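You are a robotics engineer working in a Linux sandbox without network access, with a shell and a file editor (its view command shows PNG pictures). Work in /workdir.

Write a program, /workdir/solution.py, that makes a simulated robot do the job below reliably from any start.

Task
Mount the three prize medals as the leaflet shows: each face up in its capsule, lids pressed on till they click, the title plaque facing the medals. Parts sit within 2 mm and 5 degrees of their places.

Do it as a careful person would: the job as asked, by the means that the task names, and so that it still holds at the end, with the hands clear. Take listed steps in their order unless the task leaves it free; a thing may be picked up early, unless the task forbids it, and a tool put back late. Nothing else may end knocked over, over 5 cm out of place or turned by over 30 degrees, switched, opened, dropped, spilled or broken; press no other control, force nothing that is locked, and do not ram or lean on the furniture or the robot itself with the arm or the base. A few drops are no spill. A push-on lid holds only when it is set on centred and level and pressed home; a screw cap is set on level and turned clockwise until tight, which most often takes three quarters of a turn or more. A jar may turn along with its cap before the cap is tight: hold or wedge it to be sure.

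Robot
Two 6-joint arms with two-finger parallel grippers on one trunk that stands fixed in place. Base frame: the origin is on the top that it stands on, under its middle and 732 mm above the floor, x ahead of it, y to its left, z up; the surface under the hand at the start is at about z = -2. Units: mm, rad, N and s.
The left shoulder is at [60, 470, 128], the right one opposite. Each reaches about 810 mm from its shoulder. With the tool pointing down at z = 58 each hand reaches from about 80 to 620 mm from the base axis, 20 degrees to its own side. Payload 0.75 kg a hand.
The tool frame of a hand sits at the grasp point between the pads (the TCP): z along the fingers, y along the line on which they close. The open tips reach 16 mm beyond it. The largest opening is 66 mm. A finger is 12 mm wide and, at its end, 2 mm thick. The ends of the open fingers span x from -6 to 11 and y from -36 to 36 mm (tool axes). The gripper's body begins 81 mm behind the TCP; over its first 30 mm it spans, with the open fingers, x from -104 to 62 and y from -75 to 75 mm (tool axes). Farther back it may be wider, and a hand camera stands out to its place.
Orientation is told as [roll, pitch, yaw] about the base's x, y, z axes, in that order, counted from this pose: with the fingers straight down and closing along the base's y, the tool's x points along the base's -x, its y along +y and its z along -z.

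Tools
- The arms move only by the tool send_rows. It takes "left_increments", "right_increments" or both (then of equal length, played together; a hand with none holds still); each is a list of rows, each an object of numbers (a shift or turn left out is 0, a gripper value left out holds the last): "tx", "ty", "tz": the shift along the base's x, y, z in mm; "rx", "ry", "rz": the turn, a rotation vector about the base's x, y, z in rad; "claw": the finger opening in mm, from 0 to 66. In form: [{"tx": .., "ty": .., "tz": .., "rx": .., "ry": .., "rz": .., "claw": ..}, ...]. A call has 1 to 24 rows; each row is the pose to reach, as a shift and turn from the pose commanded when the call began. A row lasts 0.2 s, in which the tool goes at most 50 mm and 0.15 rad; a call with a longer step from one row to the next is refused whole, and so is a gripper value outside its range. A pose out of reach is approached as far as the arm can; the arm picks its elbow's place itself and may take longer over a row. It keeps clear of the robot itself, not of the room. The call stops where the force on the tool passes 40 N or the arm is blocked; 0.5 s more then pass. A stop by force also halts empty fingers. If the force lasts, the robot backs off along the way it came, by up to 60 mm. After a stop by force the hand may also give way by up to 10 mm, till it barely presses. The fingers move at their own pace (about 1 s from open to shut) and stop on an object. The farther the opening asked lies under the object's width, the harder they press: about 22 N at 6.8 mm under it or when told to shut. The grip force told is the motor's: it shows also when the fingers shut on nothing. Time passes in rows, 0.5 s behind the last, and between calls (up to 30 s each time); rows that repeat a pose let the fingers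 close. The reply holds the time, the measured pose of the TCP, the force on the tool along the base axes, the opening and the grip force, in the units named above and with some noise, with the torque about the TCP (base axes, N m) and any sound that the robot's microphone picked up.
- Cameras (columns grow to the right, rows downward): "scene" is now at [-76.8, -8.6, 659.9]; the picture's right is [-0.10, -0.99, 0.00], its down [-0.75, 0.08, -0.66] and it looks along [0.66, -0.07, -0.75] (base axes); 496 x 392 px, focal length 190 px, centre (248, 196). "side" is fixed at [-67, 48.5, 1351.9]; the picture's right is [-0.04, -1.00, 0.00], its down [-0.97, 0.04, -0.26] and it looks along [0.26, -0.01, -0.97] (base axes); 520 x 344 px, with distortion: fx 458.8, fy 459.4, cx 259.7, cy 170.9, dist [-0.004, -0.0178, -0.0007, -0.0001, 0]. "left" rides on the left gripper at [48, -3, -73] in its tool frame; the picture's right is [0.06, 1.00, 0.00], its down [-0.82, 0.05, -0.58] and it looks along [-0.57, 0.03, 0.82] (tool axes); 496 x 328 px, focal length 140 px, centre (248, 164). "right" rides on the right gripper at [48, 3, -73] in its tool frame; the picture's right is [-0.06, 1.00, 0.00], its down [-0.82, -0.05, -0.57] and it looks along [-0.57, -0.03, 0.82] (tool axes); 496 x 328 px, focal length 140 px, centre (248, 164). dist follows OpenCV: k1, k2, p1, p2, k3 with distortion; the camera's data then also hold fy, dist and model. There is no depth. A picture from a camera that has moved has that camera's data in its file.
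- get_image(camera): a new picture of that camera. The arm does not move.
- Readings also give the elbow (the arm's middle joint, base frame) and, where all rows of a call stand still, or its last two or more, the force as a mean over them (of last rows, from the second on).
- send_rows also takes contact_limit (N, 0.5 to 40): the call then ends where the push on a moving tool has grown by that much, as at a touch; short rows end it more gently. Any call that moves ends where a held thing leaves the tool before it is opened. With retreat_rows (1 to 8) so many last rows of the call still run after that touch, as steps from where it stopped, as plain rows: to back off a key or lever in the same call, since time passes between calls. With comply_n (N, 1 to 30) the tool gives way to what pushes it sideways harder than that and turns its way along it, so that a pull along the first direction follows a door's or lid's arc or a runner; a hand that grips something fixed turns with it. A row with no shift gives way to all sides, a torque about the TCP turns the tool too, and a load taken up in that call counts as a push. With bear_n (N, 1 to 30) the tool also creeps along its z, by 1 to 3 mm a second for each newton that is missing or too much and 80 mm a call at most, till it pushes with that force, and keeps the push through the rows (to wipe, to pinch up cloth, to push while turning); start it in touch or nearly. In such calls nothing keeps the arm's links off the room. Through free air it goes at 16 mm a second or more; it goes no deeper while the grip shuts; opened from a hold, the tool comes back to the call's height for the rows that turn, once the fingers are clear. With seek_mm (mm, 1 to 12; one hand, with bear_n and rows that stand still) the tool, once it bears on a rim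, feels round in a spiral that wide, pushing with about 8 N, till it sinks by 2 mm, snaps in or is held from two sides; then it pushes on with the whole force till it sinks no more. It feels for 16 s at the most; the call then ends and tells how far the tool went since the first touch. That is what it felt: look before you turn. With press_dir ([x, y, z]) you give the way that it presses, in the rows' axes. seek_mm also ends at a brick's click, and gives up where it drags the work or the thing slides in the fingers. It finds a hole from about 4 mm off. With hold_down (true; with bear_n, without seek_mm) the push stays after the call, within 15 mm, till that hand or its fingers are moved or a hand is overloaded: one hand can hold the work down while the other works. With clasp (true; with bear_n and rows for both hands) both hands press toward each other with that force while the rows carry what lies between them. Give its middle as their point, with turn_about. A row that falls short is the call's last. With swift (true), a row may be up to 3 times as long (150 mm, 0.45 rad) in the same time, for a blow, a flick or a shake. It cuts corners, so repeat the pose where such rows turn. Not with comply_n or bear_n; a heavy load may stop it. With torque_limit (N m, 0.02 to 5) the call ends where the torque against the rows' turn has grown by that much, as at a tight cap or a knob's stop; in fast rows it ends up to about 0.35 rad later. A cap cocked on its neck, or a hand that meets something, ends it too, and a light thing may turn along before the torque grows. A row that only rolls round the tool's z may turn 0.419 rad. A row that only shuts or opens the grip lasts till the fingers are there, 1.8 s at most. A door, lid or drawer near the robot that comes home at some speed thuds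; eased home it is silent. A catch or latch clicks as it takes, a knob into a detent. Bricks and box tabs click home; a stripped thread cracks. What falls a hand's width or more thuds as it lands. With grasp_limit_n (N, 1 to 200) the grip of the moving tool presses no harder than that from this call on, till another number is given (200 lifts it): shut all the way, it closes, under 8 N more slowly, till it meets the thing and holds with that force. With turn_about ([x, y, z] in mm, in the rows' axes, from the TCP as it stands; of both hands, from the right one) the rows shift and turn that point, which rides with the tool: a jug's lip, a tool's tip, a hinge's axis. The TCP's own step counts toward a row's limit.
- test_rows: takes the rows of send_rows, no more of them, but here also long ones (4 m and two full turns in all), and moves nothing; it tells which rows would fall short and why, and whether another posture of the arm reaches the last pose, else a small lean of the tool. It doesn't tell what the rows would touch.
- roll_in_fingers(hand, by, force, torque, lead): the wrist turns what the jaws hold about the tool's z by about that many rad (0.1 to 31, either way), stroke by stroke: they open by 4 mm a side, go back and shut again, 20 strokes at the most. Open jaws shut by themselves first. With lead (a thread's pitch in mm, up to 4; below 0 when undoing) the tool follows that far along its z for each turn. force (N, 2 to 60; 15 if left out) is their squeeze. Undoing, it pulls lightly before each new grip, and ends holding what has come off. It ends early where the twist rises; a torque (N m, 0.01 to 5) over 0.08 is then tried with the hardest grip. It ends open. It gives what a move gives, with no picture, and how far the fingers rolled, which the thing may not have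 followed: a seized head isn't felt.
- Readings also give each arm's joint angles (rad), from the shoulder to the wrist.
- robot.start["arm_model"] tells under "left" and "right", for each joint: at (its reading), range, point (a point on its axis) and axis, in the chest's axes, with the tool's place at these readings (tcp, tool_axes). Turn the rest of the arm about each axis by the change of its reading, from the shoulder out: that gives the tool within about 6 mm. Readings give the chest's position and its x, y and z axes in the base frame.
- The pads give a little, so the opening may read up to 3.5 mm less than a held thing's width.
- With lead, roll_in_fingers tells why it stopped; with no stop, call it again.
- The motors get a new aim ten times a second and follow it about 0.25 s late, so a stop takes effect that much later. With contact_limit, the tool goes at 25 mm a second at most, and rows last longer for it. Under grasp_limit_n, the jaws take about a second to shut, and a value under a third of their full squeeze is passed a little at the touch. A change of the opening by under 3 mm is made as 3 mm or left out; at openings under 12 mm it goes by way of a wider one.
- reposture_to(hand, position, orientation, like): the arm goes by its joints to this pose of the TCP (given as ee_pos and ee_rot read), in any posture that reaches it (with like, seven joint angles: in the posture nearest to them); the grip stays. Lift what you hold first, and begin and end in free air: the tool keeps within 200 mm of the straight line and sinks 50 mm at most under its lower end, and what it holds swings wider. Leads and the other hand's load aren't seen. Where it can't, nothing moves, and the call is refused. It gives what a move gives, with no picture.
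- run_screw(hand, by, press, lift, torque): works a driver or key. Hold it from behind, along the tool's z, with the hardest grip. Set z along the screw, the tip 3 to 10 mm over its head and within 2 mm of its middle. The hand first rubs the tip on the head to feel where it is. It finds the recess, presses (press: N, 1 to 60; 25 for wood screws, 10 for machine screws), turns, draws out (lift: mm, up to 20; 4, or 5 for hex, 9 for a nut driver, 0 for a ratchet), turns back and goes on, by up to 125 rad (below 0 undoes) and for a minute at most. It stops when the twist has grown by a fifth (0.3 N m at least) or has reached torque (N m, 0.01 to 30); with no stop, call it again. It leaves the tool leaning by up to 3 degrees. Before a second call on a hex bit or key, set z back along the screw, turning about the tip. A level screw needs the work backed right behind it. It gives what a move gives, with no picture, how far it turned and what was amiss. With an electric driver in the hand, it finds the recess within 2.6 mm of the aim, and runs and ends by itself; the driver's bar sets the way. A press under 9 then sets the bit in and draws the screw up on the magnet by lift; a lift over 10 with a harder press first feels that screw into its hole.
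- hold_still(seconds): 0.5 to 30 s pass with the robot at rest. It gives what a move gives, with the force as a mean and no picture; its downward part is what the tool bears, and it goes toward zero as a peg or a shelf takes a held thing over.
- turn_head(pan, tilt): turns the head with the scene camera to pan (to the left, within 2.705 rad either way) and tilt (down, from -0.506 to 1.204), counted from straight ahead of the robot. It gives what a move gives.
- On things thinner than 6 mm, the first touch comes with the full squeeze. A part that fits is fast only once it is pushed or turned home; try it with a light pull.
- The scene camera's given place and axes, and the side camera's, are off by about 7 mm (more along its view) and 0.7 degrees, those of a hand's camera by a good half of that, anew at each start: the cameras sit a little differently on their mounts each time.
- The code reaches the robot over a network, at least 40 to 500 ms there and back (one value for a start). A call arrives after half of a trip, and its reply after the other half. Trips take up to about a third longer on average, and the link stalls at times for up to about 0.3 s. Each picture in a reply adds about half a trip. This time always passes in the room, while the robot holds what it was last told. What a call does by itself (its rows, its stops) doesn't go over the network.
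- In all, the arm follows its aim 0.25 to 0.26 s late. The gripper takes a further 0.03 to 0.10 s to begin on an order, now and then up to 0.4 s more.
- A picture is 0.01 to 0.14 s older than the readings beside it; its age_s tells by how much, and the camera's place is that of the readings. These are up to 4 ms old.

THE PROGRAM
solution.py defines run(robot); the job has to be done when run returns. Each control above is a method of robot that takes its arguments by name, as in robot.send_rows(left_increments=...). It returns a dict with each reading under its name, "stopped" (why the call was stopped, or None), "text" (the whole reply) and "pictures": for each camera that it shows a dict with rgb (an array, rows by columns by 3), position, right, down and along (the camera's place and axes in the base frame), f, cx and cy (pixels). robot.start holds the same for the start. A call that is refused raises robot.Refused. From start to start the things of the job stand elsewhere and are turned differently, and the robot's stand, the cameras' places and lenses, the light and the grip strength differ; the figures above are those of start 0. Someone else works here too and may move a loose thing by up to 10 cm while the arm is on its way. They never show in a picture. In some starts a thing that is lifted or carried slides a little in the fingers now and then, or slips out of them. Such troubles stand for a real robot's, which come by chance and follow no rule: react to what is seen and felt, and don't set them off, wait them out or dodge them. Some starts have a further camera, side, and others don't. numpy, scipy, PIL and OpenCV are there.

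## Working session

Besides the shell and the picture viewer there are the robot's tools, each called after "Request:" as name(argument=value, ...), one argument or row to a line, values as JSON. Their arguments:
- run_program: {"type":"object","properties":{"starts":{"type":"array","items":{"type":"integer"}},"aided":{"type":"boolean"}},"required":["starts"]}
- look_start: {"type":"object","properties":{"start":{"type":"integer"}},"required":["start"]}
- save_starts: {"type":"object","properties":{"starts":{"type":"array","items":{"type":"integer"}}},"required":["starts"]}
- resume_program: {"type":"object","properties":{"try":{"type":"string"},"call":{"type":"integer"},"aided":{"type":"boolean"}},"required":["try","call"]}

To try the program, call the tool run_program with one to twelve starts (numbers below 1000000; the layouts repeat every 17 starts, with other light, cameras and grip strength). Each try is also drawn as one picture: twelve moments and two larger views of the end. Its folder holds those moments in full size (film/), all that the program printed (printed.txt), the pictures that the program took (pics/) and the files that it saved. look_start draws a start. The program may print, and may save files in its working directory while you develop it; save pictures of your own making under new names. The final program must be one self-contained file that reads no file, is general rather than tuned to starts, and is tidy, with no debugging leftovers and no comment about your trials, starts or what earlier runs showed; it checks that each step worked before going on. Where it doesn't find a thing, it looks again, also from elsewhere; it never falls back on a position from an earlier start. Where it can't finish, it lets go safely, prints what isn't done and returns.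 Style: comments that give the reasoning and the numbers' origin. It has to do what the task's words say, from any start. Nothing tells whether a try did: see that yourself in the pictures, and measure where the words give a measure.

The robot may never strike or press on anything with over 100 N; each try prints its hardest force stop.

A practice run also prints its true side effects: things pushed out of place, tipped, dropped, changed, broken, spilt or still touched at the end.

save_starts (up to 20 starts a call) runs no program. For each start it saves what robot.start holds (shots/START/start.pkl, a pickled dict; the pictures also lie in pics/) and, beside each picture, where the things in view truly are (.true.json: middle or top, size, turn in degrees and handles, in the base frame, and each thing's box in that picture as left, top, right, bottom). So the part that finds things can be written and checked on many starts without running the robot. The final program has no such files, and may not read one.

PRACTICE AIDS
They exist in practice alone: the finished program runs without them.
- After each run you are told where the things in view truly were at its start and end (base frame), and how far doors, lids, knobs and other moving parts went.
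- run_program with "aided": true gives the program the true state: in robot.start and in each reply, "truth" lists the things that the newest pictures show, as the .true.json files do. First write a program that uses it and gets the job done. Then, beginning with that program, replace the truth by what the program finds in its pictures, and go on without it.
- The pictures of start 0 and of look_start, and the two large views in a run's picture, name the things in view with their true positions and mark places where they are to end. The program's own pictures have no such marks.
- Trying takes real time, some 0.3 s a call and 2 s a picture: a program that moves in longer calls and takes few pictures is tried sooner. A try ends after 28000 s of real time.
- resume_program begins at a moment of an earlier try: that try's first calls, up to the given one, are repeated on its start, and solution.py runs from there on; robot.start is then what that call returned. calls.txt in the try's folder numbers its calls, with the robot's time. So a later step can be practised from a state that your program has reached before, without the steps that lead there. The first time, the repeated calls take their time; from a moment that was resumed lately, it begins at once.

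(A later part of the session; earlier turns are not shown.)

```bash
cd /workdir && ls -la && wc -l p*.py && python3 res.py 019
```

```text
total 348
drwxr-xr-x  8 agent agent  4096 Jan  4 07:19 .
drwxr-xr-x 22 root  root   4096 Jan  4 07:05 ..
-rw-r--r--  1 agent agent  2494 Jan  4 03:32 arm0.py
-rw-r--r--  1 agent agent  2223 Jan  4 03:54 arm1.py
-rw-r--r--  1 agent agent  4662 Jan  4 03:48 ba.py
-rw-r--r--  1 agent agent  3753 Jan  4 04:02 ba2.py
-rw-r--r--  1 agent agent  2523 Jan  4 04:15 ba3.py
-rw-r--r--  1 agent agent  2604 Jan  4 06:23 ba4.py
-rw-r--r--  1 agent agent   929 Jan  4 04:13 cal.py
-rw-r--r--  1 agent agent  3002 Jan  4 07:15 dev.py
-rw-r--r--  1 agent agent   290 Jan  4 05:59 ed.py
-rw-r--r--  1 agent agent  1445 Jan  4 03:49 em.py
-rw-r--r--  1 agent agent  2120 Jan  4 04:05 fing.pkl
-rw-r--r--  1 agent agent  2910 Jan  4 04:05 fing.py
-rw-r--r--  1 agent agent  1361 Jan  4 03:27 kin.py
-rwxr-xr-x  1 agent agent    74 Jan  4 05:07 mk.sh
-rw-r--r--  1 agent agent   821 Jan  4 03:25 mont.py
-rwxr-xr-x  1 agent agent   265 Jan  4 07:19 nt.sh
-rw-r--r--  1 agent agent  1517 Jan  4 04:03 o1.txt
-rw-r--r--  1 agent agent  1514 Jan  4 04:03 o2.txt
drwxr-xr-x  4 agent agent  4096 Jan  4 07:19 old
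-rw-r--r--  1 agent agent   416 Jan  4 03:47 ov.py
-rw-r--r--  1 agent agent  3525 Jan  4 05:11 p1_geom.py
-rw-r--r--  1 agent agent 17092 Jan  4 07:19 p2_vision.py
-rw-r--r--  1 agent agent 14310 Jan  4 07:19 p3_arm.py
-rw-r--r--  1 agent agent 29429 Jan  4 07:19 p4_job.py
drwxr-xr-x  2 agent agent  4096 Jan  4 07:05 pics
-rw-r--r--  1 agent agent  3128 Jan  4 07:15 rec.py
-rw-r--r--  1 agent agent  1232 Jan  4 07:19 res.py
drwxr-xr-x 26 agent agent  4096 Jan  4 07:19 runs
-rw-r--r--  1 agent agent   656 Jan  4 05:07 sh.py
drwxr-xr-x 27 agent agent  4096 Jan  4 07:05 shots
-rw-r--r--  1 agent agent 67484 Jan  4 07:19 solution.py
drwxr-xr-x  3 agent agent  4096 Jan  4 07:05 start0
-rw-r--r--  1 agent agent  1335 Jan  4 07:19 t.py
-rw-r--r--  1 agent agent  1168 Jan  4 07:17 t2.py
-rw-r--r--  1 agent agent  1411 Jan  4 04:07 t_run.py
-rw-r--r--  1 agent agent 53152 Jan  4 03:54 tab.pkl
-rw-r--r--  1 agent agent   459 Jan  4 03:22 tr.py
drwxr-xr-x  2 agent agent  4096 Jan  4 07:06 v
-rw-r--r--  1 agent agent   806 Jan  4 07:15 x1.py
-rw-r--r--  1 agent agent  1130 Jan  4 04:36 x2.py
  112 p1_geom.py
  332 p2_vision.py
  275 p3_arm.py
  554 p4_job.py
 1273 total
start0 483c l z16/28/27 t0/0/0 y+0 | s z16/28/27 t0/0/0 y+6 | m z16/28/27 t0/0/0 y+0 | P z-14 t0 y+16
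       178 TROUBLE small medal row 2 (left hand): the held thing left the tool; the commanded pose is now t
       249 TROUBLE large lid the hand does not come to rest round it')
       272 TROUBLE large lid the hand does not come to rest round it')
       472 TROUBLE title plaque out of reach')
       472 TROUBLE title plaque out of reach')
       472 TROUBLE title plaque out of reach')
       472 TROUBLE title plaque out of reach')
       472 TROUBLE title plaque out of reach')
       472 TROUBLE title plaque out of reach')
       472 TROUBLE title plaque out of reach')
       472 TROUBLE title plaque out of reach')
       472 TROUBLE title plaque out of reach')
       472 TROUBLE title plaque out of reach')
       472 TROUBLE title plaque out of reach')
       472 TROUBLE title plaque out of reach')
       472 TROUBLE title plaque out of reach')
       472 TROUBLE title plaque out of reach')
       472 TROUBLE title plaque out of reach')
       472 HOPELESS title plaque Hopeless('every try has failed')
start1 553c l z16/28/27 t0/0/0 y+3 | s z16/28/27 t0/0/0 y-3 | m z22/33/33 t17/17/17 y+2 | P z22 t8 y+1
       267 TROUBLE large lid the arm stopped: out of reach')
       470 TROUBLE title plaque it is not in the fingers')
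       494 TROUBLE title plaque it is not in the fingers')
       520 TROUBLE title plaque it is not in the fingers')
       533 TROUBLE title plaque it is not where it was')
       549 TROUBLE title plaque row 10 (right hand): the force on the tool passed its limit at 43 N (the re
       549 HOPELESS title plaque Hopeless('every try has failed')
start2 550c l z16/27/26 t0/0/0 y-6 | s z16/27/26 t0/0/0 y+5 | m z16/27/26 t0/0/0 y+0 | P z21 t8 y+0
       188 TROUBLE small medal row 3 (left hand): the held thing left the tool; the commanded pose is now t
       252 TROUBLE large lid row 2 (right hand): the force on the tool passed its limit at 40 N (the readin
       387 TROUBLE title plaque row 5 (left hand): the held thing left the tool; the commanded pose is now 
       482 TROUBLE title plaque it does not show between the fingers')
       488 TROUBLE title plaque it is not where it was')
       506 TROUBLE title plaque it is not in the fingers')
       549 HOPELESS title plaque Hopeless('it is not to be found')
start3 461c l z16/0/-3 t0/0/16 y-8 | s z-6/9/-0 t31/0/0 y+0 | m z16/28/27 t0/0/0 y-2 | P z16 t0 y+0
       58 TROUBLE small cup row 10 (left hand): the force on the tool passed its limit at 40 N (the reading
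       67 TROUBLE small cup row 10 (left hand): the force on the tool passed its limit at 48 N (the reading
       76 TROUBLE small cup row 10 (left hand): the force on the tool passed its limit at 43 N (the reading
       85 TROUBLE small cup row 10 (left hand): the force on the tool passed its limit at 41 N (the reading
       94 TROUBLE small cup row 9 (left hand): the force on the tool passed its limit at 48 N (the readings
       103 TROUBLE small cup row 10 (left hand): the force on the tool passed its limit at 48 N (the readin
       112 TROUBLE small cup row 10 (left hand): the force on the tool passed its limit at 40 N (the readin
       121 TROUBLE small cup row 9 (left hand): the force on the tool passed its limit at 49 N (the reading
       130 TROUBLE small cup row 9 (left hand): the force on the tool passed its limit at 50 N (the reading
       139 TROUBLE small cup row 9 (left hand): the force on the tool passed its limit at 49 N (the reading
       148 TROUBLE small cup row 10 (left hand): the force on the tool passed its limit at 44 N (the readin
       157 TROUBLE small cup row 10 (left hand): the force on the tool passed its limit at 40 N (the readin
       166 TROUBLE small cup row 10 (left hand): the force on the tool passed its limit at 45 N (the readin
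       175 TROUBLE small cup row 10 (left hand): the force on the tool passed its limit at 42 N (the readin
       184 TROUBLE small cup row 9 (left hand): the force on the tool passed its limit at 50 N (the reading
       193 TROUBLE small cup row 10 (left hand): the force on the tool passed its limit at 41 N (the readin
       193 HOPELESS small cup Hopeless('every try has failed')
       238 TROUBLE large medal it is not in the fingers')
       258 TROUBLE large medal it is not in the fingers')
       272 TROUBLE large medal it is not in the fingers')
       298 TROUBLE large medal it is not in the fingers')
       314 TROUBLE large medal it is not in the fingers')
       331 TROUBLE large medal it is not in the fingers')
       331 HOPELESS large medal Hopeless('every try has failed')
       424 TROUBLE title plaque it does not show between the fingers')
```

```bash
cd /workdir && cat p1_geom.py p2_vision.py
```

```text
import itertools

import cv2
import numpy as np
from scipy.ndimage import gaussian_filter1d
from scipy.spatial.transform import Rotation

UP = np.array([0.0, 0.0, 1.0])
DOWN = np.diag([-1.0, 1.0, -1.0])  # the tool's axes at roll = pitch = yaw = 0
inv, norm = np.linalg.inv, np.linalg.norm


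def turn(vector):
    return cv2.Rodrigues(np.asarray(vector, float))[0]


def turn_vector(matrix):
    return Rotation.from_matrix(matrix).as_rotvec()


def pose(rotation=np.eye(3), position=(0, 0, 0)):
    result = np.eye(4)
    result[:3, :3], result[:3, 3] = rotation, position
    return result


def nudge(x):
    """A small motion from three shifts and a rotation vector."""
    return pose(turn(x[3:6]), x[:3])


def gap(a, b):
    """Shift and rotation vector from pose a to pose b, in their common frame."""
    return np.r_[b[:3, 3] - a[:3, 3], turn_vector(b[:3, :3] @ a[:3, :3].T)]


def shifted(a, shift):
    return pose(a[:3, :3], a[:3, 3] + shift)


def apply(a, points):
    return np.asarray(points, float) @ a[:3, :3].T + a[:3, 3]


def unit(vector):
    return vector / (norm(vector, axis=-1, keepdims=True) + 1e-12)


def wrap(angle):
    return (angle + np.pi) % (2 * np.pi) - np.pi


def tilt(a):
    return np.arccos(min(a[2, 2], 1.0))


def heading(a):
    return np.arctan2(a[1, 0] - a[0, 1], a[0, 0] + a[1, 1])


def level(position, yaw=0.0):
    return pose(turn(yaw * UP), position)


class Kinematics:
    """The arm's joint model as robot.start gives it (its third joint is a dummy)."""

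    JOINTS = [0, 1, 3, 4, 5, 6]

    def __init__(self, start, side):
        model, chest = start["arm_model"][side], np.array(start["chest position"])
        self.zero = np.array(model["at"])[self.JOINTS]
        self.limits = np.array(model["range"])[self.JOINTS]
        self.points = np.array(model["point"])[self.JOINTS] + chest
        self.axes = unit(np.array(model["axis"])[self.JOINTS])
        self.tool = pose(turn(turn_vector(np.array(model["tool_axes"]).T)), model["tcp"] + chest)

    def chain(self, q):
        """The tool's pose, and a point on each joint's axis and its direction."""
        link, points, axes = np.eye(4), [], []
        for point, axis, angle in zip(self.points, self.axes, q - self.zero):
            points.append(apply(link, point))
            axes.append(link[:3, :3] @ axis)
            rotation = turn(axis * angle)
            link = link @ pose(rotation, point - rotation @ point)
        return link @ self.tool, np.array(points), np.array(axes)

    def forward(self, q):
        return self.chain(q)[0]

    def jacobian(self, q):
        tool, points, axes = self.chain(q)
        return tool, np.vstack([np.cross(axes, tool[:3, 3] - points).T, axes.T])

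    def posture(self, target):
        """Rough joint angles for a pose with the tool about down: elbow up, wrist unflipped."""
        way = target[:3, 3] - self.points[0]
        swing = np.arctan2(way[1], way[0])
        twist = wrap(heading(target @ pose(DOWN)) - swing)
        return np.array([swing * np.sign(self.axes[0, 2]), 0.3, 1.8, 0, 1.0, twist * np.sign(self.axes[5, 2])])

    def inverse(self, target, q):
        """Joint angles near q for a pose, or None where there are none."""
        for _ in range(40):
            tool, jacobian = self.jacobian(q)
            step = np.linalg.lstsq(jacobian, gap(tool, target), rcond=None)[0]
            q = q + step * min(1.0, 0.3 / (abs(step).max() + 1e-12))
            if abs(step).max() < 1e-6:
                return q
        return None


# Weights on log R, G, B that rise across an edge toward the named side. Differences
# of logarithms do not depend on exposure or colour cast.
BLUE, GREEN, YELLOW = (-0.5, -0.5, 1.0), (-1.0, 1.0, 0.0), (0.1, 1.0, -1.0)
LIGHT, DIM, DARK, RED = (0.3, 0.2, 0.5), (-0.3, -0.2, -0.5), (-0.3, -0.4, -0.3), (0.9, -0.6, 0.0)


class View:
    """A picture, and its camera's pose in the frame in which things are sought."""

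    def __init__(self, picture):
        self.rgb = picture["rgb"].astype(np.float32)
        self.f = picture["f"]
        self.centre = np.array([picture["cx"], picture["cy"]]) - 0.5
        axes = np.array([picture["right"], picture["down"], picture["along"]]).T
        self.camera = pose(turn(turn_vector(axes)), picture["position"])
        self.clear = np.zeros(self.rgb.shape[:2], np.uint8)
        self.clear[3:-3, 3:-3] = 1

    def pixels(self, points):
        """Pixels of points that are given in the camera's frame."""
        return self.centre + self.f * points[..., :2] / np.maximum(points[..., 2:], 1.0)

    def project(self, points):
        return self.pixels(apply(inv(self.camera), points))

    def sample(self, pixels, image=None, order=1):
        image = self.rgb if image is None else image
        grid = pixels.reshape(len(pixels), -1, 2).astype(np.float32)
        values = cv2.remap(image, grid, None, order, borderMode=cv2.BORDER_REPLICATE)
        return values.reshape(pixels.shape[:-1] + image.shape[2:])

    def sees(self, pixels):
        return self.sample(np.clip(pixels, -9, 9999), self.clear, cv2.INTER_NEAREST) > 0

    def hide(self, pixels, margin=3):
        """Mark the convex hull of these pixels as covered."""
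        hull = cv2.convexHull(np.clip(pixels, -3000, 3000).round().astype(np.int32))
        cv2.fillConvexPoly(self.clear, hull, 0)
        cv2.polylines(self.clear, [hull], True, 0, 2 * margin)

    def find_edges(self, pixels, normals, signals, reach):
        """Offset along each normal of the best rising edge within reach, and its strength."""
        steps = np.arange(-reach - 3, reach + 3.01, 0.25)
        colours = self.sample(pixels[:, None] + normals[:, None] * steps[:, None], order=cv2.INTER_CUBIC)
        slope = gaussian_filter1d(colours, 2.5, axis=1, order=1) * 4
        rise = (slope / (gaussian_filter1d(np.maximum(colours, 0), 6, axis=1) + 10) * signals[:, None]).sum(2)
        peaks = np.zeros_like(rise)
        peaks[:, 1:-1] = (rise[:, 1:-1] > rise[:, :-2]) & (rise[:, 1:-1] >= rise[:, 2:])
        score = rise * peaks * np.maximum(1 - 0.6 * (steps / reach) ** 2, 0) * (abs(steps) <= reach)
        best, rows = np.clip(score.argmax(1), 8, len(steps) - 9), np.arange(len(pixels))
        # The log signal picks the edge but leans to its darker side. The centre of the
        # plain colour slope within two pixels does not.
        window = best[:, None] + np.arange(-8, 9)
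        change = np.maximum((slope[rows[:, None], window] * slope[rows, best][:, None]).sum(2), 0)
        change = np.maximum(change - 0.4 * change.max(1, keepdims=True), 0) + 1e-9
        return (steps[window] * change).sum(1) / change.sum(1), np.maximum(score[rows, best], 0)


# An outline is an array with a row for each point: position, tangent and the signal
# that is higher on the tangent's left, as seen from the camera.
def line(a, b, signal, count):
    a, b = np.array(a, float), np.array(b, float)
    along = (np.arange(count)[:, None] + 0.5) / count
    return np.hstack([a + (b - a) * along, np.tile(np.r_[unit(b - a), signal], (count, 1))])


def ring(count):
    angles = np.arange(count) * 2 * np.pi / count
    return np.c_[np.cos(angles), np.sin(angles), np.zeros(count)]


def rectangle(x0, x1, y0, y1, near_z, far_z, eye, signal, counts):
    """A block's outline: at near_z where its side faces the eye, else at far_z."""
    corners = np.array([(x0, y0, 0), (x1, y0, 0), (x1, y1, 0), (x0, y1, 0)], float)
    rows = np.vstack([line(a, b, signal, count)
                      for a, b, count in zip(corners, np.roll(corners, -1, 0), counts * 2)])
    rows[:, 2] = np.where(((eye - rows[:, :3]) * np.cross(rows[:, 3:6], UP)).sum(1) > 0, near_z, far_z)
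    return rows


def circle(centre, radius, near_z, far_z, eye, signal, count=48):
    """A cylinder's outline: at near_z where its outside faces the eye, else at far_z."""
    out = ring(count)
    points = np.r_[centre, 0] + radius * out
    points[:, 2] = np.where(((eye - points) * out).sum(1) > 0, near_z, far_z)
    return np.hstack([points, np.cross(UP, out), np.tile(signal, (count, 1))])


class Fit:
    """Gauss-Newton fit of outlines to the edges in pictures.

    Each term is (view, outline, place): outline(eye) gives the rows as seen from the
    eye, place(x) their pose in the camera's frame for the parameters x. prior is the
    covariance of x about zero, and reaches are the shrinking search widths in pixels.
    """

    SIGMA = 0.5  # px; neighbouring points share their errors, so over twice the scatter
    WEAKEST = 0.025  # an edge's least rise in log intensity per pixel

    def __init__(self, terms, prior, reaches, start=0.0):
        self.x, self.covariance = np.zeros(len(prior)) + start, prior
        information = inv(prior)
        for reach in reaches:
            rows = [self.linearise(*term, reach) for term in terms]
            jacobian, offset, strength = (np.concatenate(column) for column in zip(*rows))
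            found, step = strength > self.WEAKEST, np.zeros(len(self.x))
            for width in np.array([1, 0.5, 0.25, 0.25]) * max(reach, 2.4):
                weight = found / (1 + ((offset - jacobian @ step) / width) ** 2) ** 2
                weighted = jacobian.T * weight / max(self.SIGMA, reach / 5) ** 2
                self.covariance = inv(information + weighted @ jacobian)
                step = self.covariance @ (weighted @ offset - information @ self.x)
            self.x = self.x + step
        good = found & (abs(offset - jacobian @ step) < 0.8)
        self.good = np.split(good, np.cumsum([len(row[1]) for row in rows])[:-1])
        self.hits, self.share = int(good.sum()), good.sum() / max(len(good), 12)
        self.strength = float((np.minimum(strength, 0.2) * good).sum() / max(len(good), 12))

    def linearise(self, view, outline, place, reach):
        placed = place(self.x)
        rows = outline(inv(placed)[:3, 3])
        points = apply(placed, rows[:, :3])
        visible = view.sees(view.pixels(points)) & (points[:, 2] > 15)
        if not visible.any():
            return np.zeros((0, len(self.x))), np.zeros(0), np.zeros(0)
        rows = rows[visible]
        pixels = view.pixels(points[visible])
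        tangents = unit(view.pixels(apply(placed, rows[:, :3] + 0.1 * rows[:, 3:6])) - pixels)
        normals = np.c_[tangents[:, 1], -tangents[:, 0]]
        jacobian = [((view.pixels(apply(place(self.x + d), rows[:, :3])) - pixels) * normals).sum(1)
                    for d in np.eye(len(self.x)) * 1e-5]
        return (np.array(jacobian).T * 1e5, *view.find_edges(pixels, normals, rows[:, 6:], reach))


# Sizes in mm, in the stand's frame: its origin lies on the board under the stand's
# middle, x points to the slot, y to the left. They were measured from close pictures.
BOARD, STAND, FELT = (-79.0, 168.5, -309.0, 309.0), (-50.0, 50.0, -118.0, 118.0), (-46.3, 27.3, -114.5, 114.5)
TABLE_Z, PEG_Z, FLOOR_Z, FELT_Z, SLOT_Z = -14.0, 9.0, 16.0, 21.3, 26.0
SOCKETS = {"small": (-10.4, 76.0), "large": (-10.4, 0.0), "medium": (-10.4, -78.0)}
SOCKET_RADII = {"small": 19.6, "large": 26.6, "medium": 23.1}
SLOT, PEGS = (38.8, 0.0), ((110.0, -90.0), (110.0, 0.0), (110.0, 95.0))
FOAM = 11.7  # from a cup's underside to the foam that its medal lies on


def inside(box, points):
    return (points[..., 0] > box[0]) & (points[..., 0] < box[1]) & (points[..., 1] > box[2]) & (points[..., 1] < box[3])


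def distance_to(places, points):
    return np.min([norm(points[:, :2] - place, axis=1) for place in places], 0)


def ground(points):
    """The height of table, board or stand under the points."""
    return np.select([inside(box, points) for box in (FELT, STAND, BOARD)], [FELT_Z, FLOOR_Z, 0.0], TABLE_Z)


def stand_outline(eye):
    sockets = [circle(SOCKETS[size], SOCKET_RADII[size], FELT_Z, FLOOR_Z, eye, -np.array(BLUE), 36)
               for size in SOCKETS]
    return np.vstack([rectangle(*FELT, FLOOR_Z, FELT_Z, eye, BLUE, (16, 38))] + sockets)


def crisp_outline(eye):
    """The stand's outline without the felt's sides where they face the eye: shadow and slot blur their foot."""
    rows = stand_outline(eye)
    facing = ((eye - rows[:, :3]) * np.cross(rows[:, 3:6], UP)).sum(1)
    limit = np.where(rows[:, 0] == FELT[1], 0.0, 0.2 * (eye[2] - FELT_Z))
    return rows[(facing < limit) | (rows[:, 8] < 0)]


def board_outline(eye):
    return rectangle(*BOARD, 0, 0, eye, GREEN, (16, 40))


def finger_outline(width):
    """Outer edge, end and inner edge of both fingers in the tool's frame."""
    edges = [((13.5, 12.65, -10), (8.42, 2.74, 14), 14), ((7.5, 0, 15.5), (-1, 0, 15.5), 7),
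             ((-1.98, 0.04, 14), (-10.88, 2.57, -10), 14)]
    rows = []
    for a, b, count in edges:
        a, b = np.add(a, (0, width / 2, 0)), np.add(b, (0, width / 2, 0))
        rows += [line(a, b, DARK, count), line(b * (1, -1, 1), a * (1, -1, 1), DARK, count)]
    return np.vstack(rows)


def find_stand(view):
    """The stand's pose in the base frame from the scene camera, and the share of edges found."""
    def place(x):
        return pose(turn((0, 0, x[3])), x[:3] + (300, 0, 10))

    terms = [(view, outline, lambda x: inv(view.camera) @ place(x)) for outline in (stand_outline, board_outline)]
    fits = [Fit(terms, np.diag([300, 300, 8, 0.3]) ** 2, (10, 6, 4, 2), (x, y, 0, 0))
            for x in range(-120, 121, 40) for y in range(-200, 201, 50)]
    best = max(fits, key=lambda fit: fit.hits)
    return place(best.x), best.share


class Part:
    """Something to be mounted. Its pose is that of the middle of its underside."""

    def __init__(self, kind, size, radius, height):
        self.kind, self.size, self.name = kind, size, f"{size} {kind}"
        self.radius, self.height = radius, height
        self.pose, self.fell, self.seated = None, False, False

    def fit(self, views, guess, sigma, reaches, yaw=0.0, pivot=(0, 0, 0)):
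        """Fit the outline near a guessed pose; sigma is in the part's axes, turned by yaw and set at pivot."""
        terms = [(view, self.outline, lambda x, seen=inv(view.camera) @ guess: seen @ nudge(x)) for view in views]
        spread = np.kron(np.eye(2), turn(yaw * UP)) * sigma
        spread[:3, 3:] = np.cross(pivot, spread[3:, 3:].T).T
        fit = Fit(terms, spread @ spread.T, reaches)
        fit.pose = guess @ nudge(fit.x)
        return fit

    def match(self, views, poses):
        """A quick score for each of many poses: how much the outline stands out from its sides."""
        total, weights = np.zeros(len(poses)), np.full(len(poses), 0.15)
        for view in views:
            distance = norm(poses[:, :3, 3] - view.camera[:3, 3], axis=1)
            image = np.log(view.rgb + 10) @ np.float32(self.signal)
            for chunk in np.array_split(np.arange(len(poses)), len(poses) // 4000 + 1):
                chunk = chunk[view.sees(view.project(poses[chunk, :3, 3])) & (distance[chunk] < 420)]
                if not len(chunk):
                    continue
                seen = (inv(view.camera) @ poses[chunk]).astype(np.float32)
                eyes = -np.einsum("nij,ni->nj", seen[:, :3, :3], seen[:, :3, 3])
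                on, off = self.probes(eyes)
                pixels = [view.pixels(points @ seen[:, :3, :3].transpose(0, 2, 1) + seen[:, None, :3, 3])
                          for points in on + off]
                values = [view.sample(p, image) for p in pixels]
                contrast = np.min(values[:len(on)], 0) - np.max(values[len(on):], 0)
                weight = view.sees(pixels[-1]) * (250 / distance[chunk, None]) ** 2 / contrast.shape[1]
                total[chunk] += (np.clip(contrast, -0.1, 0.2) * weight).sum(1)
                weights[chunk] += weight.sum(1)
        return total / weights


class Disc(Part):
    """A cup, lid or medal."""

    RADII = {"small": 19.0, "medium": 22.5, "large": 26.0}
    SHAPES = {"cup": (0.0, 17.0), "lid": (3.0, 9.0), "medal": (-3.0, 5.0)}  # added radius, height
    # The edges that show: distance inside the radius, height on the near and on the
    # far side, and what lies inside. Cups and lids are clear but for a light band.
    EDGES = {"cup": [(2.55, 15.9, 11.2, DIM), (0.2, 11.2, 16.8, LIGHT)],
             "lid": [(2.8, 5.5, 0.5, DIM), (-0.1, 0.7, 5.3, LIGHT)],
             "medal": [(-0.1, 3.5, 3.4, RED)]}
    LOOSE = (1.5, 0.09, 0.09, 0.001)  # sigma of height, lean and turn at rest; a circle does not show its turn

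    def __init__(self, kind, size):
        super().__init__(kind, size, self.RADII[size] + self.SHAPES[kind][0], self.SHAPES[kind][1])
        self.edges, self.signal = self.EDGES[kind], self.EDGES[kind][-1][3]
        self.width = 2 * self.radius

    def outline(self, eye):
        return np.vstack([circle((0, 0), self.radius - inset, near, far, eye, signal)
                          for inset, near, far, signal in self.edges])

    def hull(self, placed):
        return apply(placed, np.vstack([ring(16) * self.radius + UP * z for z in (0, self.height)]))

    def distance(self, points):
        """How far points in the part's frame lie beside it."""
        return norm(points[..., :2], axis=-1) - self.radius

    def probes(self, eyes):
        """Points on the light band or the medal's face, and points beside it."""
        out = ring(24).astype(np.float32)
        facing = (eyes @ out.T > self.radius)[..., None]
        edges = [out * (self.radius - inset) + np.where(facing, near, far) * UP for inset, near, far, _ in self.edges]
        if len(edges) == 1:
            return [edges[0] - 2.5 * out, edges[0] - 9 * out], [edges[0] + 2.5 * out]
        return [(edges[0] + edges[1]) / 2], [edges[0] - 3 * out, edges[1] + 3 * out]

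    def resting(self, places, support):
        """How the part would lie at each place: flat, or leaning on the edge that it overlaps."""
        heights = support(places[:, None] + ring(48) * self.radius)
        high, low = heights.max(1), heights.min(1)
        borne = heights >= high[:, None] - 6
        overhang, tilt = self.radius * np.cos(np.pi * borne.mean(1)), 0.0
        for _ in range(4):
            tilt = np.where(overhang > 0, np.arctan2(high - low, overhang + self.radius * np.cos(tilt)), 0)
        poses = np.tile(np.eye(4), (len(places), 1, 1))
        poses[:, :3, :3] = Rotation.from_rotvec(np.cross(unit(borne @ ring(48)), UP) * tilt[:, None]).as_matrix()
        poses[:, :3, 3] = places + UP * np.where(tilt > 0, low + self.radius * np.sin(tilt), high)[:, None]
        if self.kind != "medal":
            return poses
        poses[distance_to(PEGS, places) < 14, 2, 3] = PEG_Z
        return poses[distance_to(SOCKETS.values(), places) > 14]  # an empty socket looks like a medal


class Plaque(Part):
    """The title plaque, upright. Its text faces along its -x."""

    HALF = np.array([2.0, 44.4, 16.0])
    LOOSE = (0.3, 0.004, 0.01, 0.03)  # it stands on the board

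    def __init__(self):
        super().__init__("plaque", "title", self.HALF[1], 2 * self.HALF[2])
        self.signal, self.width = YELLOW, 2 * self.HALF[0]

    def outline(self, eye):
        """The edges between a face that the eye sees and one that it does not."""
        eye, rows = eye - self.HALF[2] * UP, []
        for a, b in itertools.combinations(self.corners(), 2):
            faces = np.flatnonzero(a == b)
            if len(faces) == 2 and (eye[faces] / a[faces] > 1).sum() == 1:
                a, b = (a, b) if np.cross(a, b) @ eye > 0 else (b, a)
                a, b = a + 0.8 * unit(b - a), b - 0.8 * unit(b - a)  # the corners are rounded
                rows.append(line(a + self.HALF[2] * UP, b + self.HALF[2] * UP, YELLOW, int(norm(b - a) / 5) + 6))
        return np.vstack(rows)

    def corners(self):
        return np.array(list(itertools.product((-1, 1), repeat=3))) * self.HALF

    def hull(self, placed):
        return apply(placed, self.corners() + self.HALF[2] * UP)

    def distance(self, points):
        return norm(np.maximum(abs(points[..., :2]) - self.HALF[:2], 0), axis=-1)

    def probes(self, eyes):
        """Points on the top edge and the ends, and points beyond them."""
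        on = [(0, y, 31) for y in np.linspace(-41, 41, 8)] + [(0, y, z) for y in (-42, 42) for z in (10, 18, 26)]
        out = [(0, 0, 14)] * 8 + [(0, y, 0) for y in (-7, 7) for z in range(3)]
        return [np.float32(on)], [np.float32(on) + np.float32(out)]

    def resting(self, places, support):
        places = places[support(places) == 0]
        poses = np.vstack([np.tile(pose(turn((0, 0, yaw))), (len(places), 1, 1)) for yaw in (-0.1, 0, 0.1)])
        poses[:, :3, 3] = np.tile(places, (3, 1))
        return poses
```

```bash
cd /workdir && cat p3_arm.py
```

```text
TIPS = np.array([3.3, 0.0, 15.5])  # the point between the fingers' ends, in the tool's frame


def hand(point, yaw, lean=0.0):
    """The tool's pose with its tips at a point; with a positive lean it points ahead."""
    return pose(turn(yaw * UP) @ turn((0, -lean, 0)) @ DOWN, point) @ pose(position=-TIPS)


class Trouble(Exception):
    """A step did not work out."""


class Hopeless(Exception):
    """Trying again will not help."""


class Arm:
    """One arm with its camera. All poses are true ones, in the stand's frame.

    The readings are off by degrees, so a Kalman filter learns the errors from the
    pictures. Its state: six joint offsets, the camera's seat on the hand (6), the
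    base against the board (4), the board against the stand (3), and each joint's
    play, which is new after every move.
    """

    SIGMA = np.array([0.012, 0.015, 0.015, 0.04, 0.04, 0.06] + [4, 4, 8] + [0.007] * 3 + [10, 10, 10, 0.02]
                     + [0.7, 0.7, 0.003] + [0.0007, 0.001, 0.001, 0.002, 0.004, 0.002])
    # Measured on the arm: a joint stops short of its command by BAND (rad), shoulder
    # and elbow give way by SAG (rad per mm of lever to the wrist), and each joint is
    # a spring of STIFFNESS (N mm per rad).
    BAND = np.array([3.5, 11, 7, 2, 1.5, 2.5]) * 1e-3
    SAG = np.array([0, 41e-6, 35e-6, 0, 0, 0])
    STIFFNESS = np.array([43, 170, 150, 10, 37, 10]) * 1e3

    def __init__(self, robot, side):
        self.robot, self.side, self.sign = robot, side, 1 if side == "left" else -1
        self.model = Kinematics(robot.start, side)
        self.clicks = 0
        self.read(robot.start)
        self.nominal_mount = inv(self.model.forward(self.q)) @ View(robot.start["pictures"][side]).camera
        self.base, self.state, self.covariance = np.eye(4), np.zeros(25), np.diag(self.SIGMA ** 2)
        self.command, self.trim, self.parked = None, np.zeros(6), False
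        rest = pose(DOWN, (290, self.sign * 430, 240))
        self.rest = self.model.inverse(rest, self.model.posture(rest))
        self.part, self.held, self.grip_yaw = None, None, 0.0

    def read(self, reply):
        """Joint angles from the readings, each weighted by its noise."""
        self.width, self.force = reply[self.side + "_gripper_width"], np.array(reply[self.side + "_force"])
        self.clicks += "snap" in str(reply.get("heard"))
        q = np.array(reply[self.side + "_joint angles"])[Kinematics.JOINTS]
        rotation = Rotation.from_euler("xyz", reply[self.side + "_ee_rot"]).as_matrix() @ DOWN
        tool, jacobian = self.model.jacobian(q)
        weights = np.repeat([1 / 0.1, 1 / 0.003], 3)
        error = gap(tool, pose(rotation, reply[self.side + "_ee_pos"])) * weights
        self.q = q + np.linalg.lstsq(np.vstack([jacobian * weights[:, None], np.eye(6) / 0.001]),
                                     np.r_[error, np.zeros(6)], rcond=None)[0]

    def board(self, state):
        return level((state[16], state[17], 0), state[18])

    def frame(self, state):
        return self.board(state) @ level(state[12:15], state[15]) @ self.base

    def mount(self, state):
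        return self.nominal_mount @ nudge(state[6:12])

    def tool(self, q=None, state=None):
        q, state = self.q if q is None else q, self.state if state is None else state
        return self.frame(state) @ self.model.forward(q + state[:6] + state[19:])

    def tips_z(self):
        """The height of the fingertips' lowest corner."""
        return apply(self.tool(), [(x, 0, TIPS[2]) for x in (-1.0, 7.5)])[:, 2].min()

    def bearing(self, point):
        """The direction from the shoulder to a point."""
        way = point - apply(self.frame(self.state), self.model.points[0])
        return np.arctan2(way[1], way[0])

    def joints(self, target, near=None):
        """The joint readings at which the tool truly has this pose."""
        target = inv(self.frame(self.state)) @ target
        q = self.model.inverse(target, self.model.posture(target) if near is None else near)
        if q is not None:
            q = q - self.state[:6] - self.state[19:]
        if q is None or (q < self.model.limits[:, 0] + 0.04).any() or (q > self.model.limits[:, 1] - 0.04).any():
            raise Trouble("out of reach")
        return q

    def picture(self):
        view = View(self.robot.get_image(camera=self.side)["pictures"][self.side])
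        view.q, view.width = self.model.inverse(view.camera @ inv(self.nominal_mount), self.q), self.width
        if view.q is None:
            view.q = self.q
        return view

    def fit_mount(self, views):
        """Find the camera's seat from the outline of the open fingers."""
        rows, view = finger_outline(views[0].width), views[0]
        darkness = np.mean([np.log(view.rgb + 10) @ np.float32(DARK) for view in views], 0)
        points = apply(inv(self.nominal_mount), rows[:, :3])
        along = unit(view.pixels(apply(inv(self.nominal_mount), rows[:, :3] + rows[:, 3:6])) - view.pixels(points))
        inward = along[:, ::-1] * (1, -1)
        shifts = np.mgrid[-10:10.1:0.75, -10:10.1:0.75, -21:21.1:1.5].reshape(3, -1).T
        pixels = view.pixels(points - shifts[:, None])
        contrast = view.sample(pixels + inward, darkness) - view.sample(pixels - inward, darkness)
        start = np.zeros(25)
        start[6:9] = shifts[np.clip(contrast, -0.1, 0.3).mean(1).argmax()]
        terms = [(view, lambda eye: rows, lambda x: inv(self.mount(x))) for view in views]
        fit = Fit(terms, np.diag(self.SIGMA ** 2), (3, 2, 2), start)
        note(self.side, 'mount', fit.share, fit.x[6:9])  #D
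        if fit.share < 0.45:
            raise Trouble("the fingers do not show")
        self.state, self.covariance = fit.x, fit.covariance

    def locate(self, view, covered=()):
        """Correct the filter by the edges of stand and board, and give the view its true pose."""
        self.state[19:], self.covariance[19:], self.covariance[:, 19:] = 0, 0, 0
        self.covariance[19:, 19:] = np.diag(self.SIGMA[19:] ** 2)
        self.covariance[:6, :6] += np.eye(6) * 0.0004 ** 2
        mount = self.mount(self.state)
        for side in (1, -1):
            finger = view.pixels(apply(inv(mount), [(x, side * (view.width / 2 + y), z) for x, y, z in
                                                    ((8.5, 0, 15.5), (-1.5, 0, 15.5), (-20, 4, -35))]))
            edge = view.centre[0] + side * 300
            view.hide(np.vstack([finger, (edge, finger[0, 1] + 20), (edge, 400), (finger[2, 0], 400)]), 2)
        view.camera, unhidden = self.tool(view.q) @ mount, view.clear.copy()
        for points in covered:
            view.hide(view.project(points), 2)

        def stand(x):
            return inv(self.tool(view.q, self.state + x) @ self.mount(self.state + x))

        terms = [(view, crisp_outline, stand), (view, board_outline, lambda x: stand(x) @ self.board(self.state + x))]
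        if self.covariance[5, 5] < 0.03 ** 2:
            fit = Fit(terms, self.covariance, (8, 4, 2, 2))
        else:
            starts = np.random.default_rng(0).multivariate_normal(np.zeros(25), self.covariance, 12)
            fit = max((Fit(terms, self.covariance, (24, 16, 8, 4, 2, 2), start) for start in starts),
                      key=lambda fit: fit.hits)
        view.located = fit.hits > 25 and fit.share > 0.5
        view.info = [(int(g.sum()), len(g)) for g in fit.good]  #D
        if view.located:
            self.state, self.covariance = self.state + fit.x, fit.covariance
        view.tool, view.clear = self.tool(view.q), unhidden
        view.camera = view.tool @ self.mount(self.state)

    def allow_shift(self):
        """Stand and board are loose: after a touch, let the filter find them anew."""
        for index, sigma in ((12, 0.3), (13, 0.3), (15, 0.001), (16, 1.0), (17, 1.0), (18, 0.008)):
            self.covariance[index, index] += sigma ** 2

    def sag(self, q):
        _, points, axes = self.model.chain(q)
        return self.SAG * (np.cross(points[4] - points, -UP) * axes).sum(1)

    def sync(self, q):
        """Rows count from the last command, which no reading tells. This sets it outright."""
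        command = q - self.sag(q)
        target = self.model.forward(command)
        self.read(self.robot.reposture_to(
            hand=self.side, position=target[:3, 3].tolist(), like=np.insert(command, 2, 0).tolist(),
            orientation=Rotation.from_matrix(target[:3, :3] @ DOWN).as_euler("xyz").tolist()))
        self.command = command

    def rows(self, commands, **more):
        origin = self.model.forward(self.command)
        rows = [dict(zip(("tx", "ty", "tz", "rx", "ry", "rz"), gap(origin, self.model.forward(q)).tolist()), **more)
                for q in commands]
        return {self.side + "_increments": rows}

    def keeps_clear(self, target):
        """Near its shoulder the hand may meet the robot's own body. The robot is asked, with 10 mm to spare."""
        way = (target[:3, 3] - apply(self.frame(self.state), self.model.points[0])) * (1, 1, 0)
        if norm(way) > 260:
            return True
        commands = [self.joints(shifted(target, z * UP - 10 * unit(way))) for z in (70, 0)]
        return "short" not in self.robot.test_rows(**self.rows(commands))["text"]

    def send(self, commands, claw=None, **options):
        """Play joint commands as rows, with more between them where a step is too long for one row."""
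        path = []
        for a, b in zip([self.command] + commands, commands):
            way = gap(self.model.forward(a), self.model.forward(b))
            path += list(np.linspace(a, b, int(max(norm(way[:3]) / 45, norm(way[3:]) / 0.14)) + 2)[1:])
        fingers = {} if claw is None else {"claw": float(claw)}
        for first in range(0, len(path), 24):
            commands = path[first:first + 24]
            reply = self.robot.send_rows(**self.rows(commands, **fingers), **options)
            self.read(reply)
            self.command, self.parked = commands[-1], False
            if reply["stopped"] or "out of reach" in reply["text"]:
                self.command = None
                raise Trouble(f"the arm stopped: {reply['stopped'] or 'out of reach'}")

    def move(self, *targets, claw=None, speed=32.0):
        """Go through the poses on straight lines, easing in and out, with sag and friction offset."""
        commands, q, start = [], self.q, self.tool()
        for target in targets:
            way = gap(start, target)
            count = int(1.3 * max(norm(way[:3]), 290 * norm(way[3:])) / speed) + 2
            for s in np.arange(1, count + 1) / count:
                s -= 0.3 * np.sin(2 * np.pi * s) / (2 * np.pi)
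                before, q = q, self.joints(pose(turn(way[3:] * s) @ start[:3, :3], start[:3, 3] + way[:3] * s), q)
                commands.append(q - self.sag(q) + np.clip((q - before) / 1e-3, -1, 1) * self.BAND)
            start = target
        self.send(commands + commands[-1:], claw)
        if norm(gap(self.tool(), start)[:3]) > 15:
            self.command = None
            raise Trouble("the arm fell short")

    def settle(self, target, rise, gain):
        """Come down on a pose the same way each time, so that friction repeats and can be trimmed."""
        q = self.joints(target, self.q)
        up = self.joints(shifted(target, rise * UP), q) - q
        aside = np.array([0.006, 0, 0, 0.008, 0, 0.012])  # gives the joints that a descent leaves still a side to come from
        band, end = np.where(aside > 0, 1, -np.sign(up)) * self.BAND, q - self.sag(q) + self.trim
        top = end + up - band
        self.send([top, top - aside, top - aside, top + 2 * band * (aside > 0)]
                  + [end + up * left + band for left in (0.75, 0.5, 0.25, 0, 0, 0)])
        self.miss = q - self.q  #D
        self.trim = np.clip(self.trim + gain * (q - self.q), -0.02, 0.02)

    def sink_line(self, point):
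        """How a point on the hand moves for each mm that the shoulder lowers it."""
        _, points, axes = self.model.chain(self.q)
        frame = self.frame(self.state)
        way = np.cross(frame[:3, :3] @ axes[1], point - apply(frame, points[1]))
        return way / -way[2]

    def sink(self, depth):
        """Lower the tool by the shoulder alone, so that the other joints stay where they stuck."""
        step = np.eye(6)[1] * depth / -self.model.jacobian(self.q)[1][2, 1]
        count = int(abs(depth) / 2.5) + 1
        self.send([self.command + step * min(k / count, 1) for k in range(1, count + 2)])

    def slide(self, shift):
        """Move a point at the tips sideways by the wrist alone, which keeps its height."""
        jacobian = self.model.jacobian(self.q)[1][[0, 1, 5], 3:]
        step = np.linalg.solve(jacobian, np.r_[(shift @ self.frame(self.state)[:3, :3])[:2], 0])
        step = np.r_[0, 0, 0, step + np.clip(step / 0.004, -1, 1) * self.BAND[3:]]
        self.send([self.command + step * share for share in (0.5, 1, 1)])

    def push(self, q, force):
        """Bear straight down from the posture q. A command that merely lay deeper would also push sideways."""
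        give = -force * self.model.jacobian(q)[1][2] / self.STIFFNESS
        command = q - self.sag(q) + give + np.clip(give / 0.02, -1, 1) * self.BAND
        self.send([(self.command + command) / 2, command, command])

    def grip(self, claw, force=200, ease=0.0):
        """Move the fingers with the joints unloaded; a joint on the verge of sliding would jump."""
        rest = self.q - self.sag(self.q) - ease * self.BAND * np.eye(6)[1]
        self.send([rest] * 2)
        self.send([rest], claw, grasp_limit_n=force)

    def rise(self, height, speed=15.0):
        """Straight up, till the tips are at least this high."""
        lift = height - apply(self.tool(), TIPS)[2]
        if lift > 4:
            self.move(shifted(self.tool(), lift * UP), speed=speed)

    def park(self):
        if not self.parked:
            self.rise(70)
            self.move(self.tool(self.rest), claw=66)
            self.parked = True

    def regain(self):
        """After a stop: up into free air, and take command again."""
        if self.command is None:
            self.read(self.robot.send_rows(**{self.side + "_increments": [{"tz": z} for z in (8, 16, 24, 32)]}))
            self.sync(self.q)
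```

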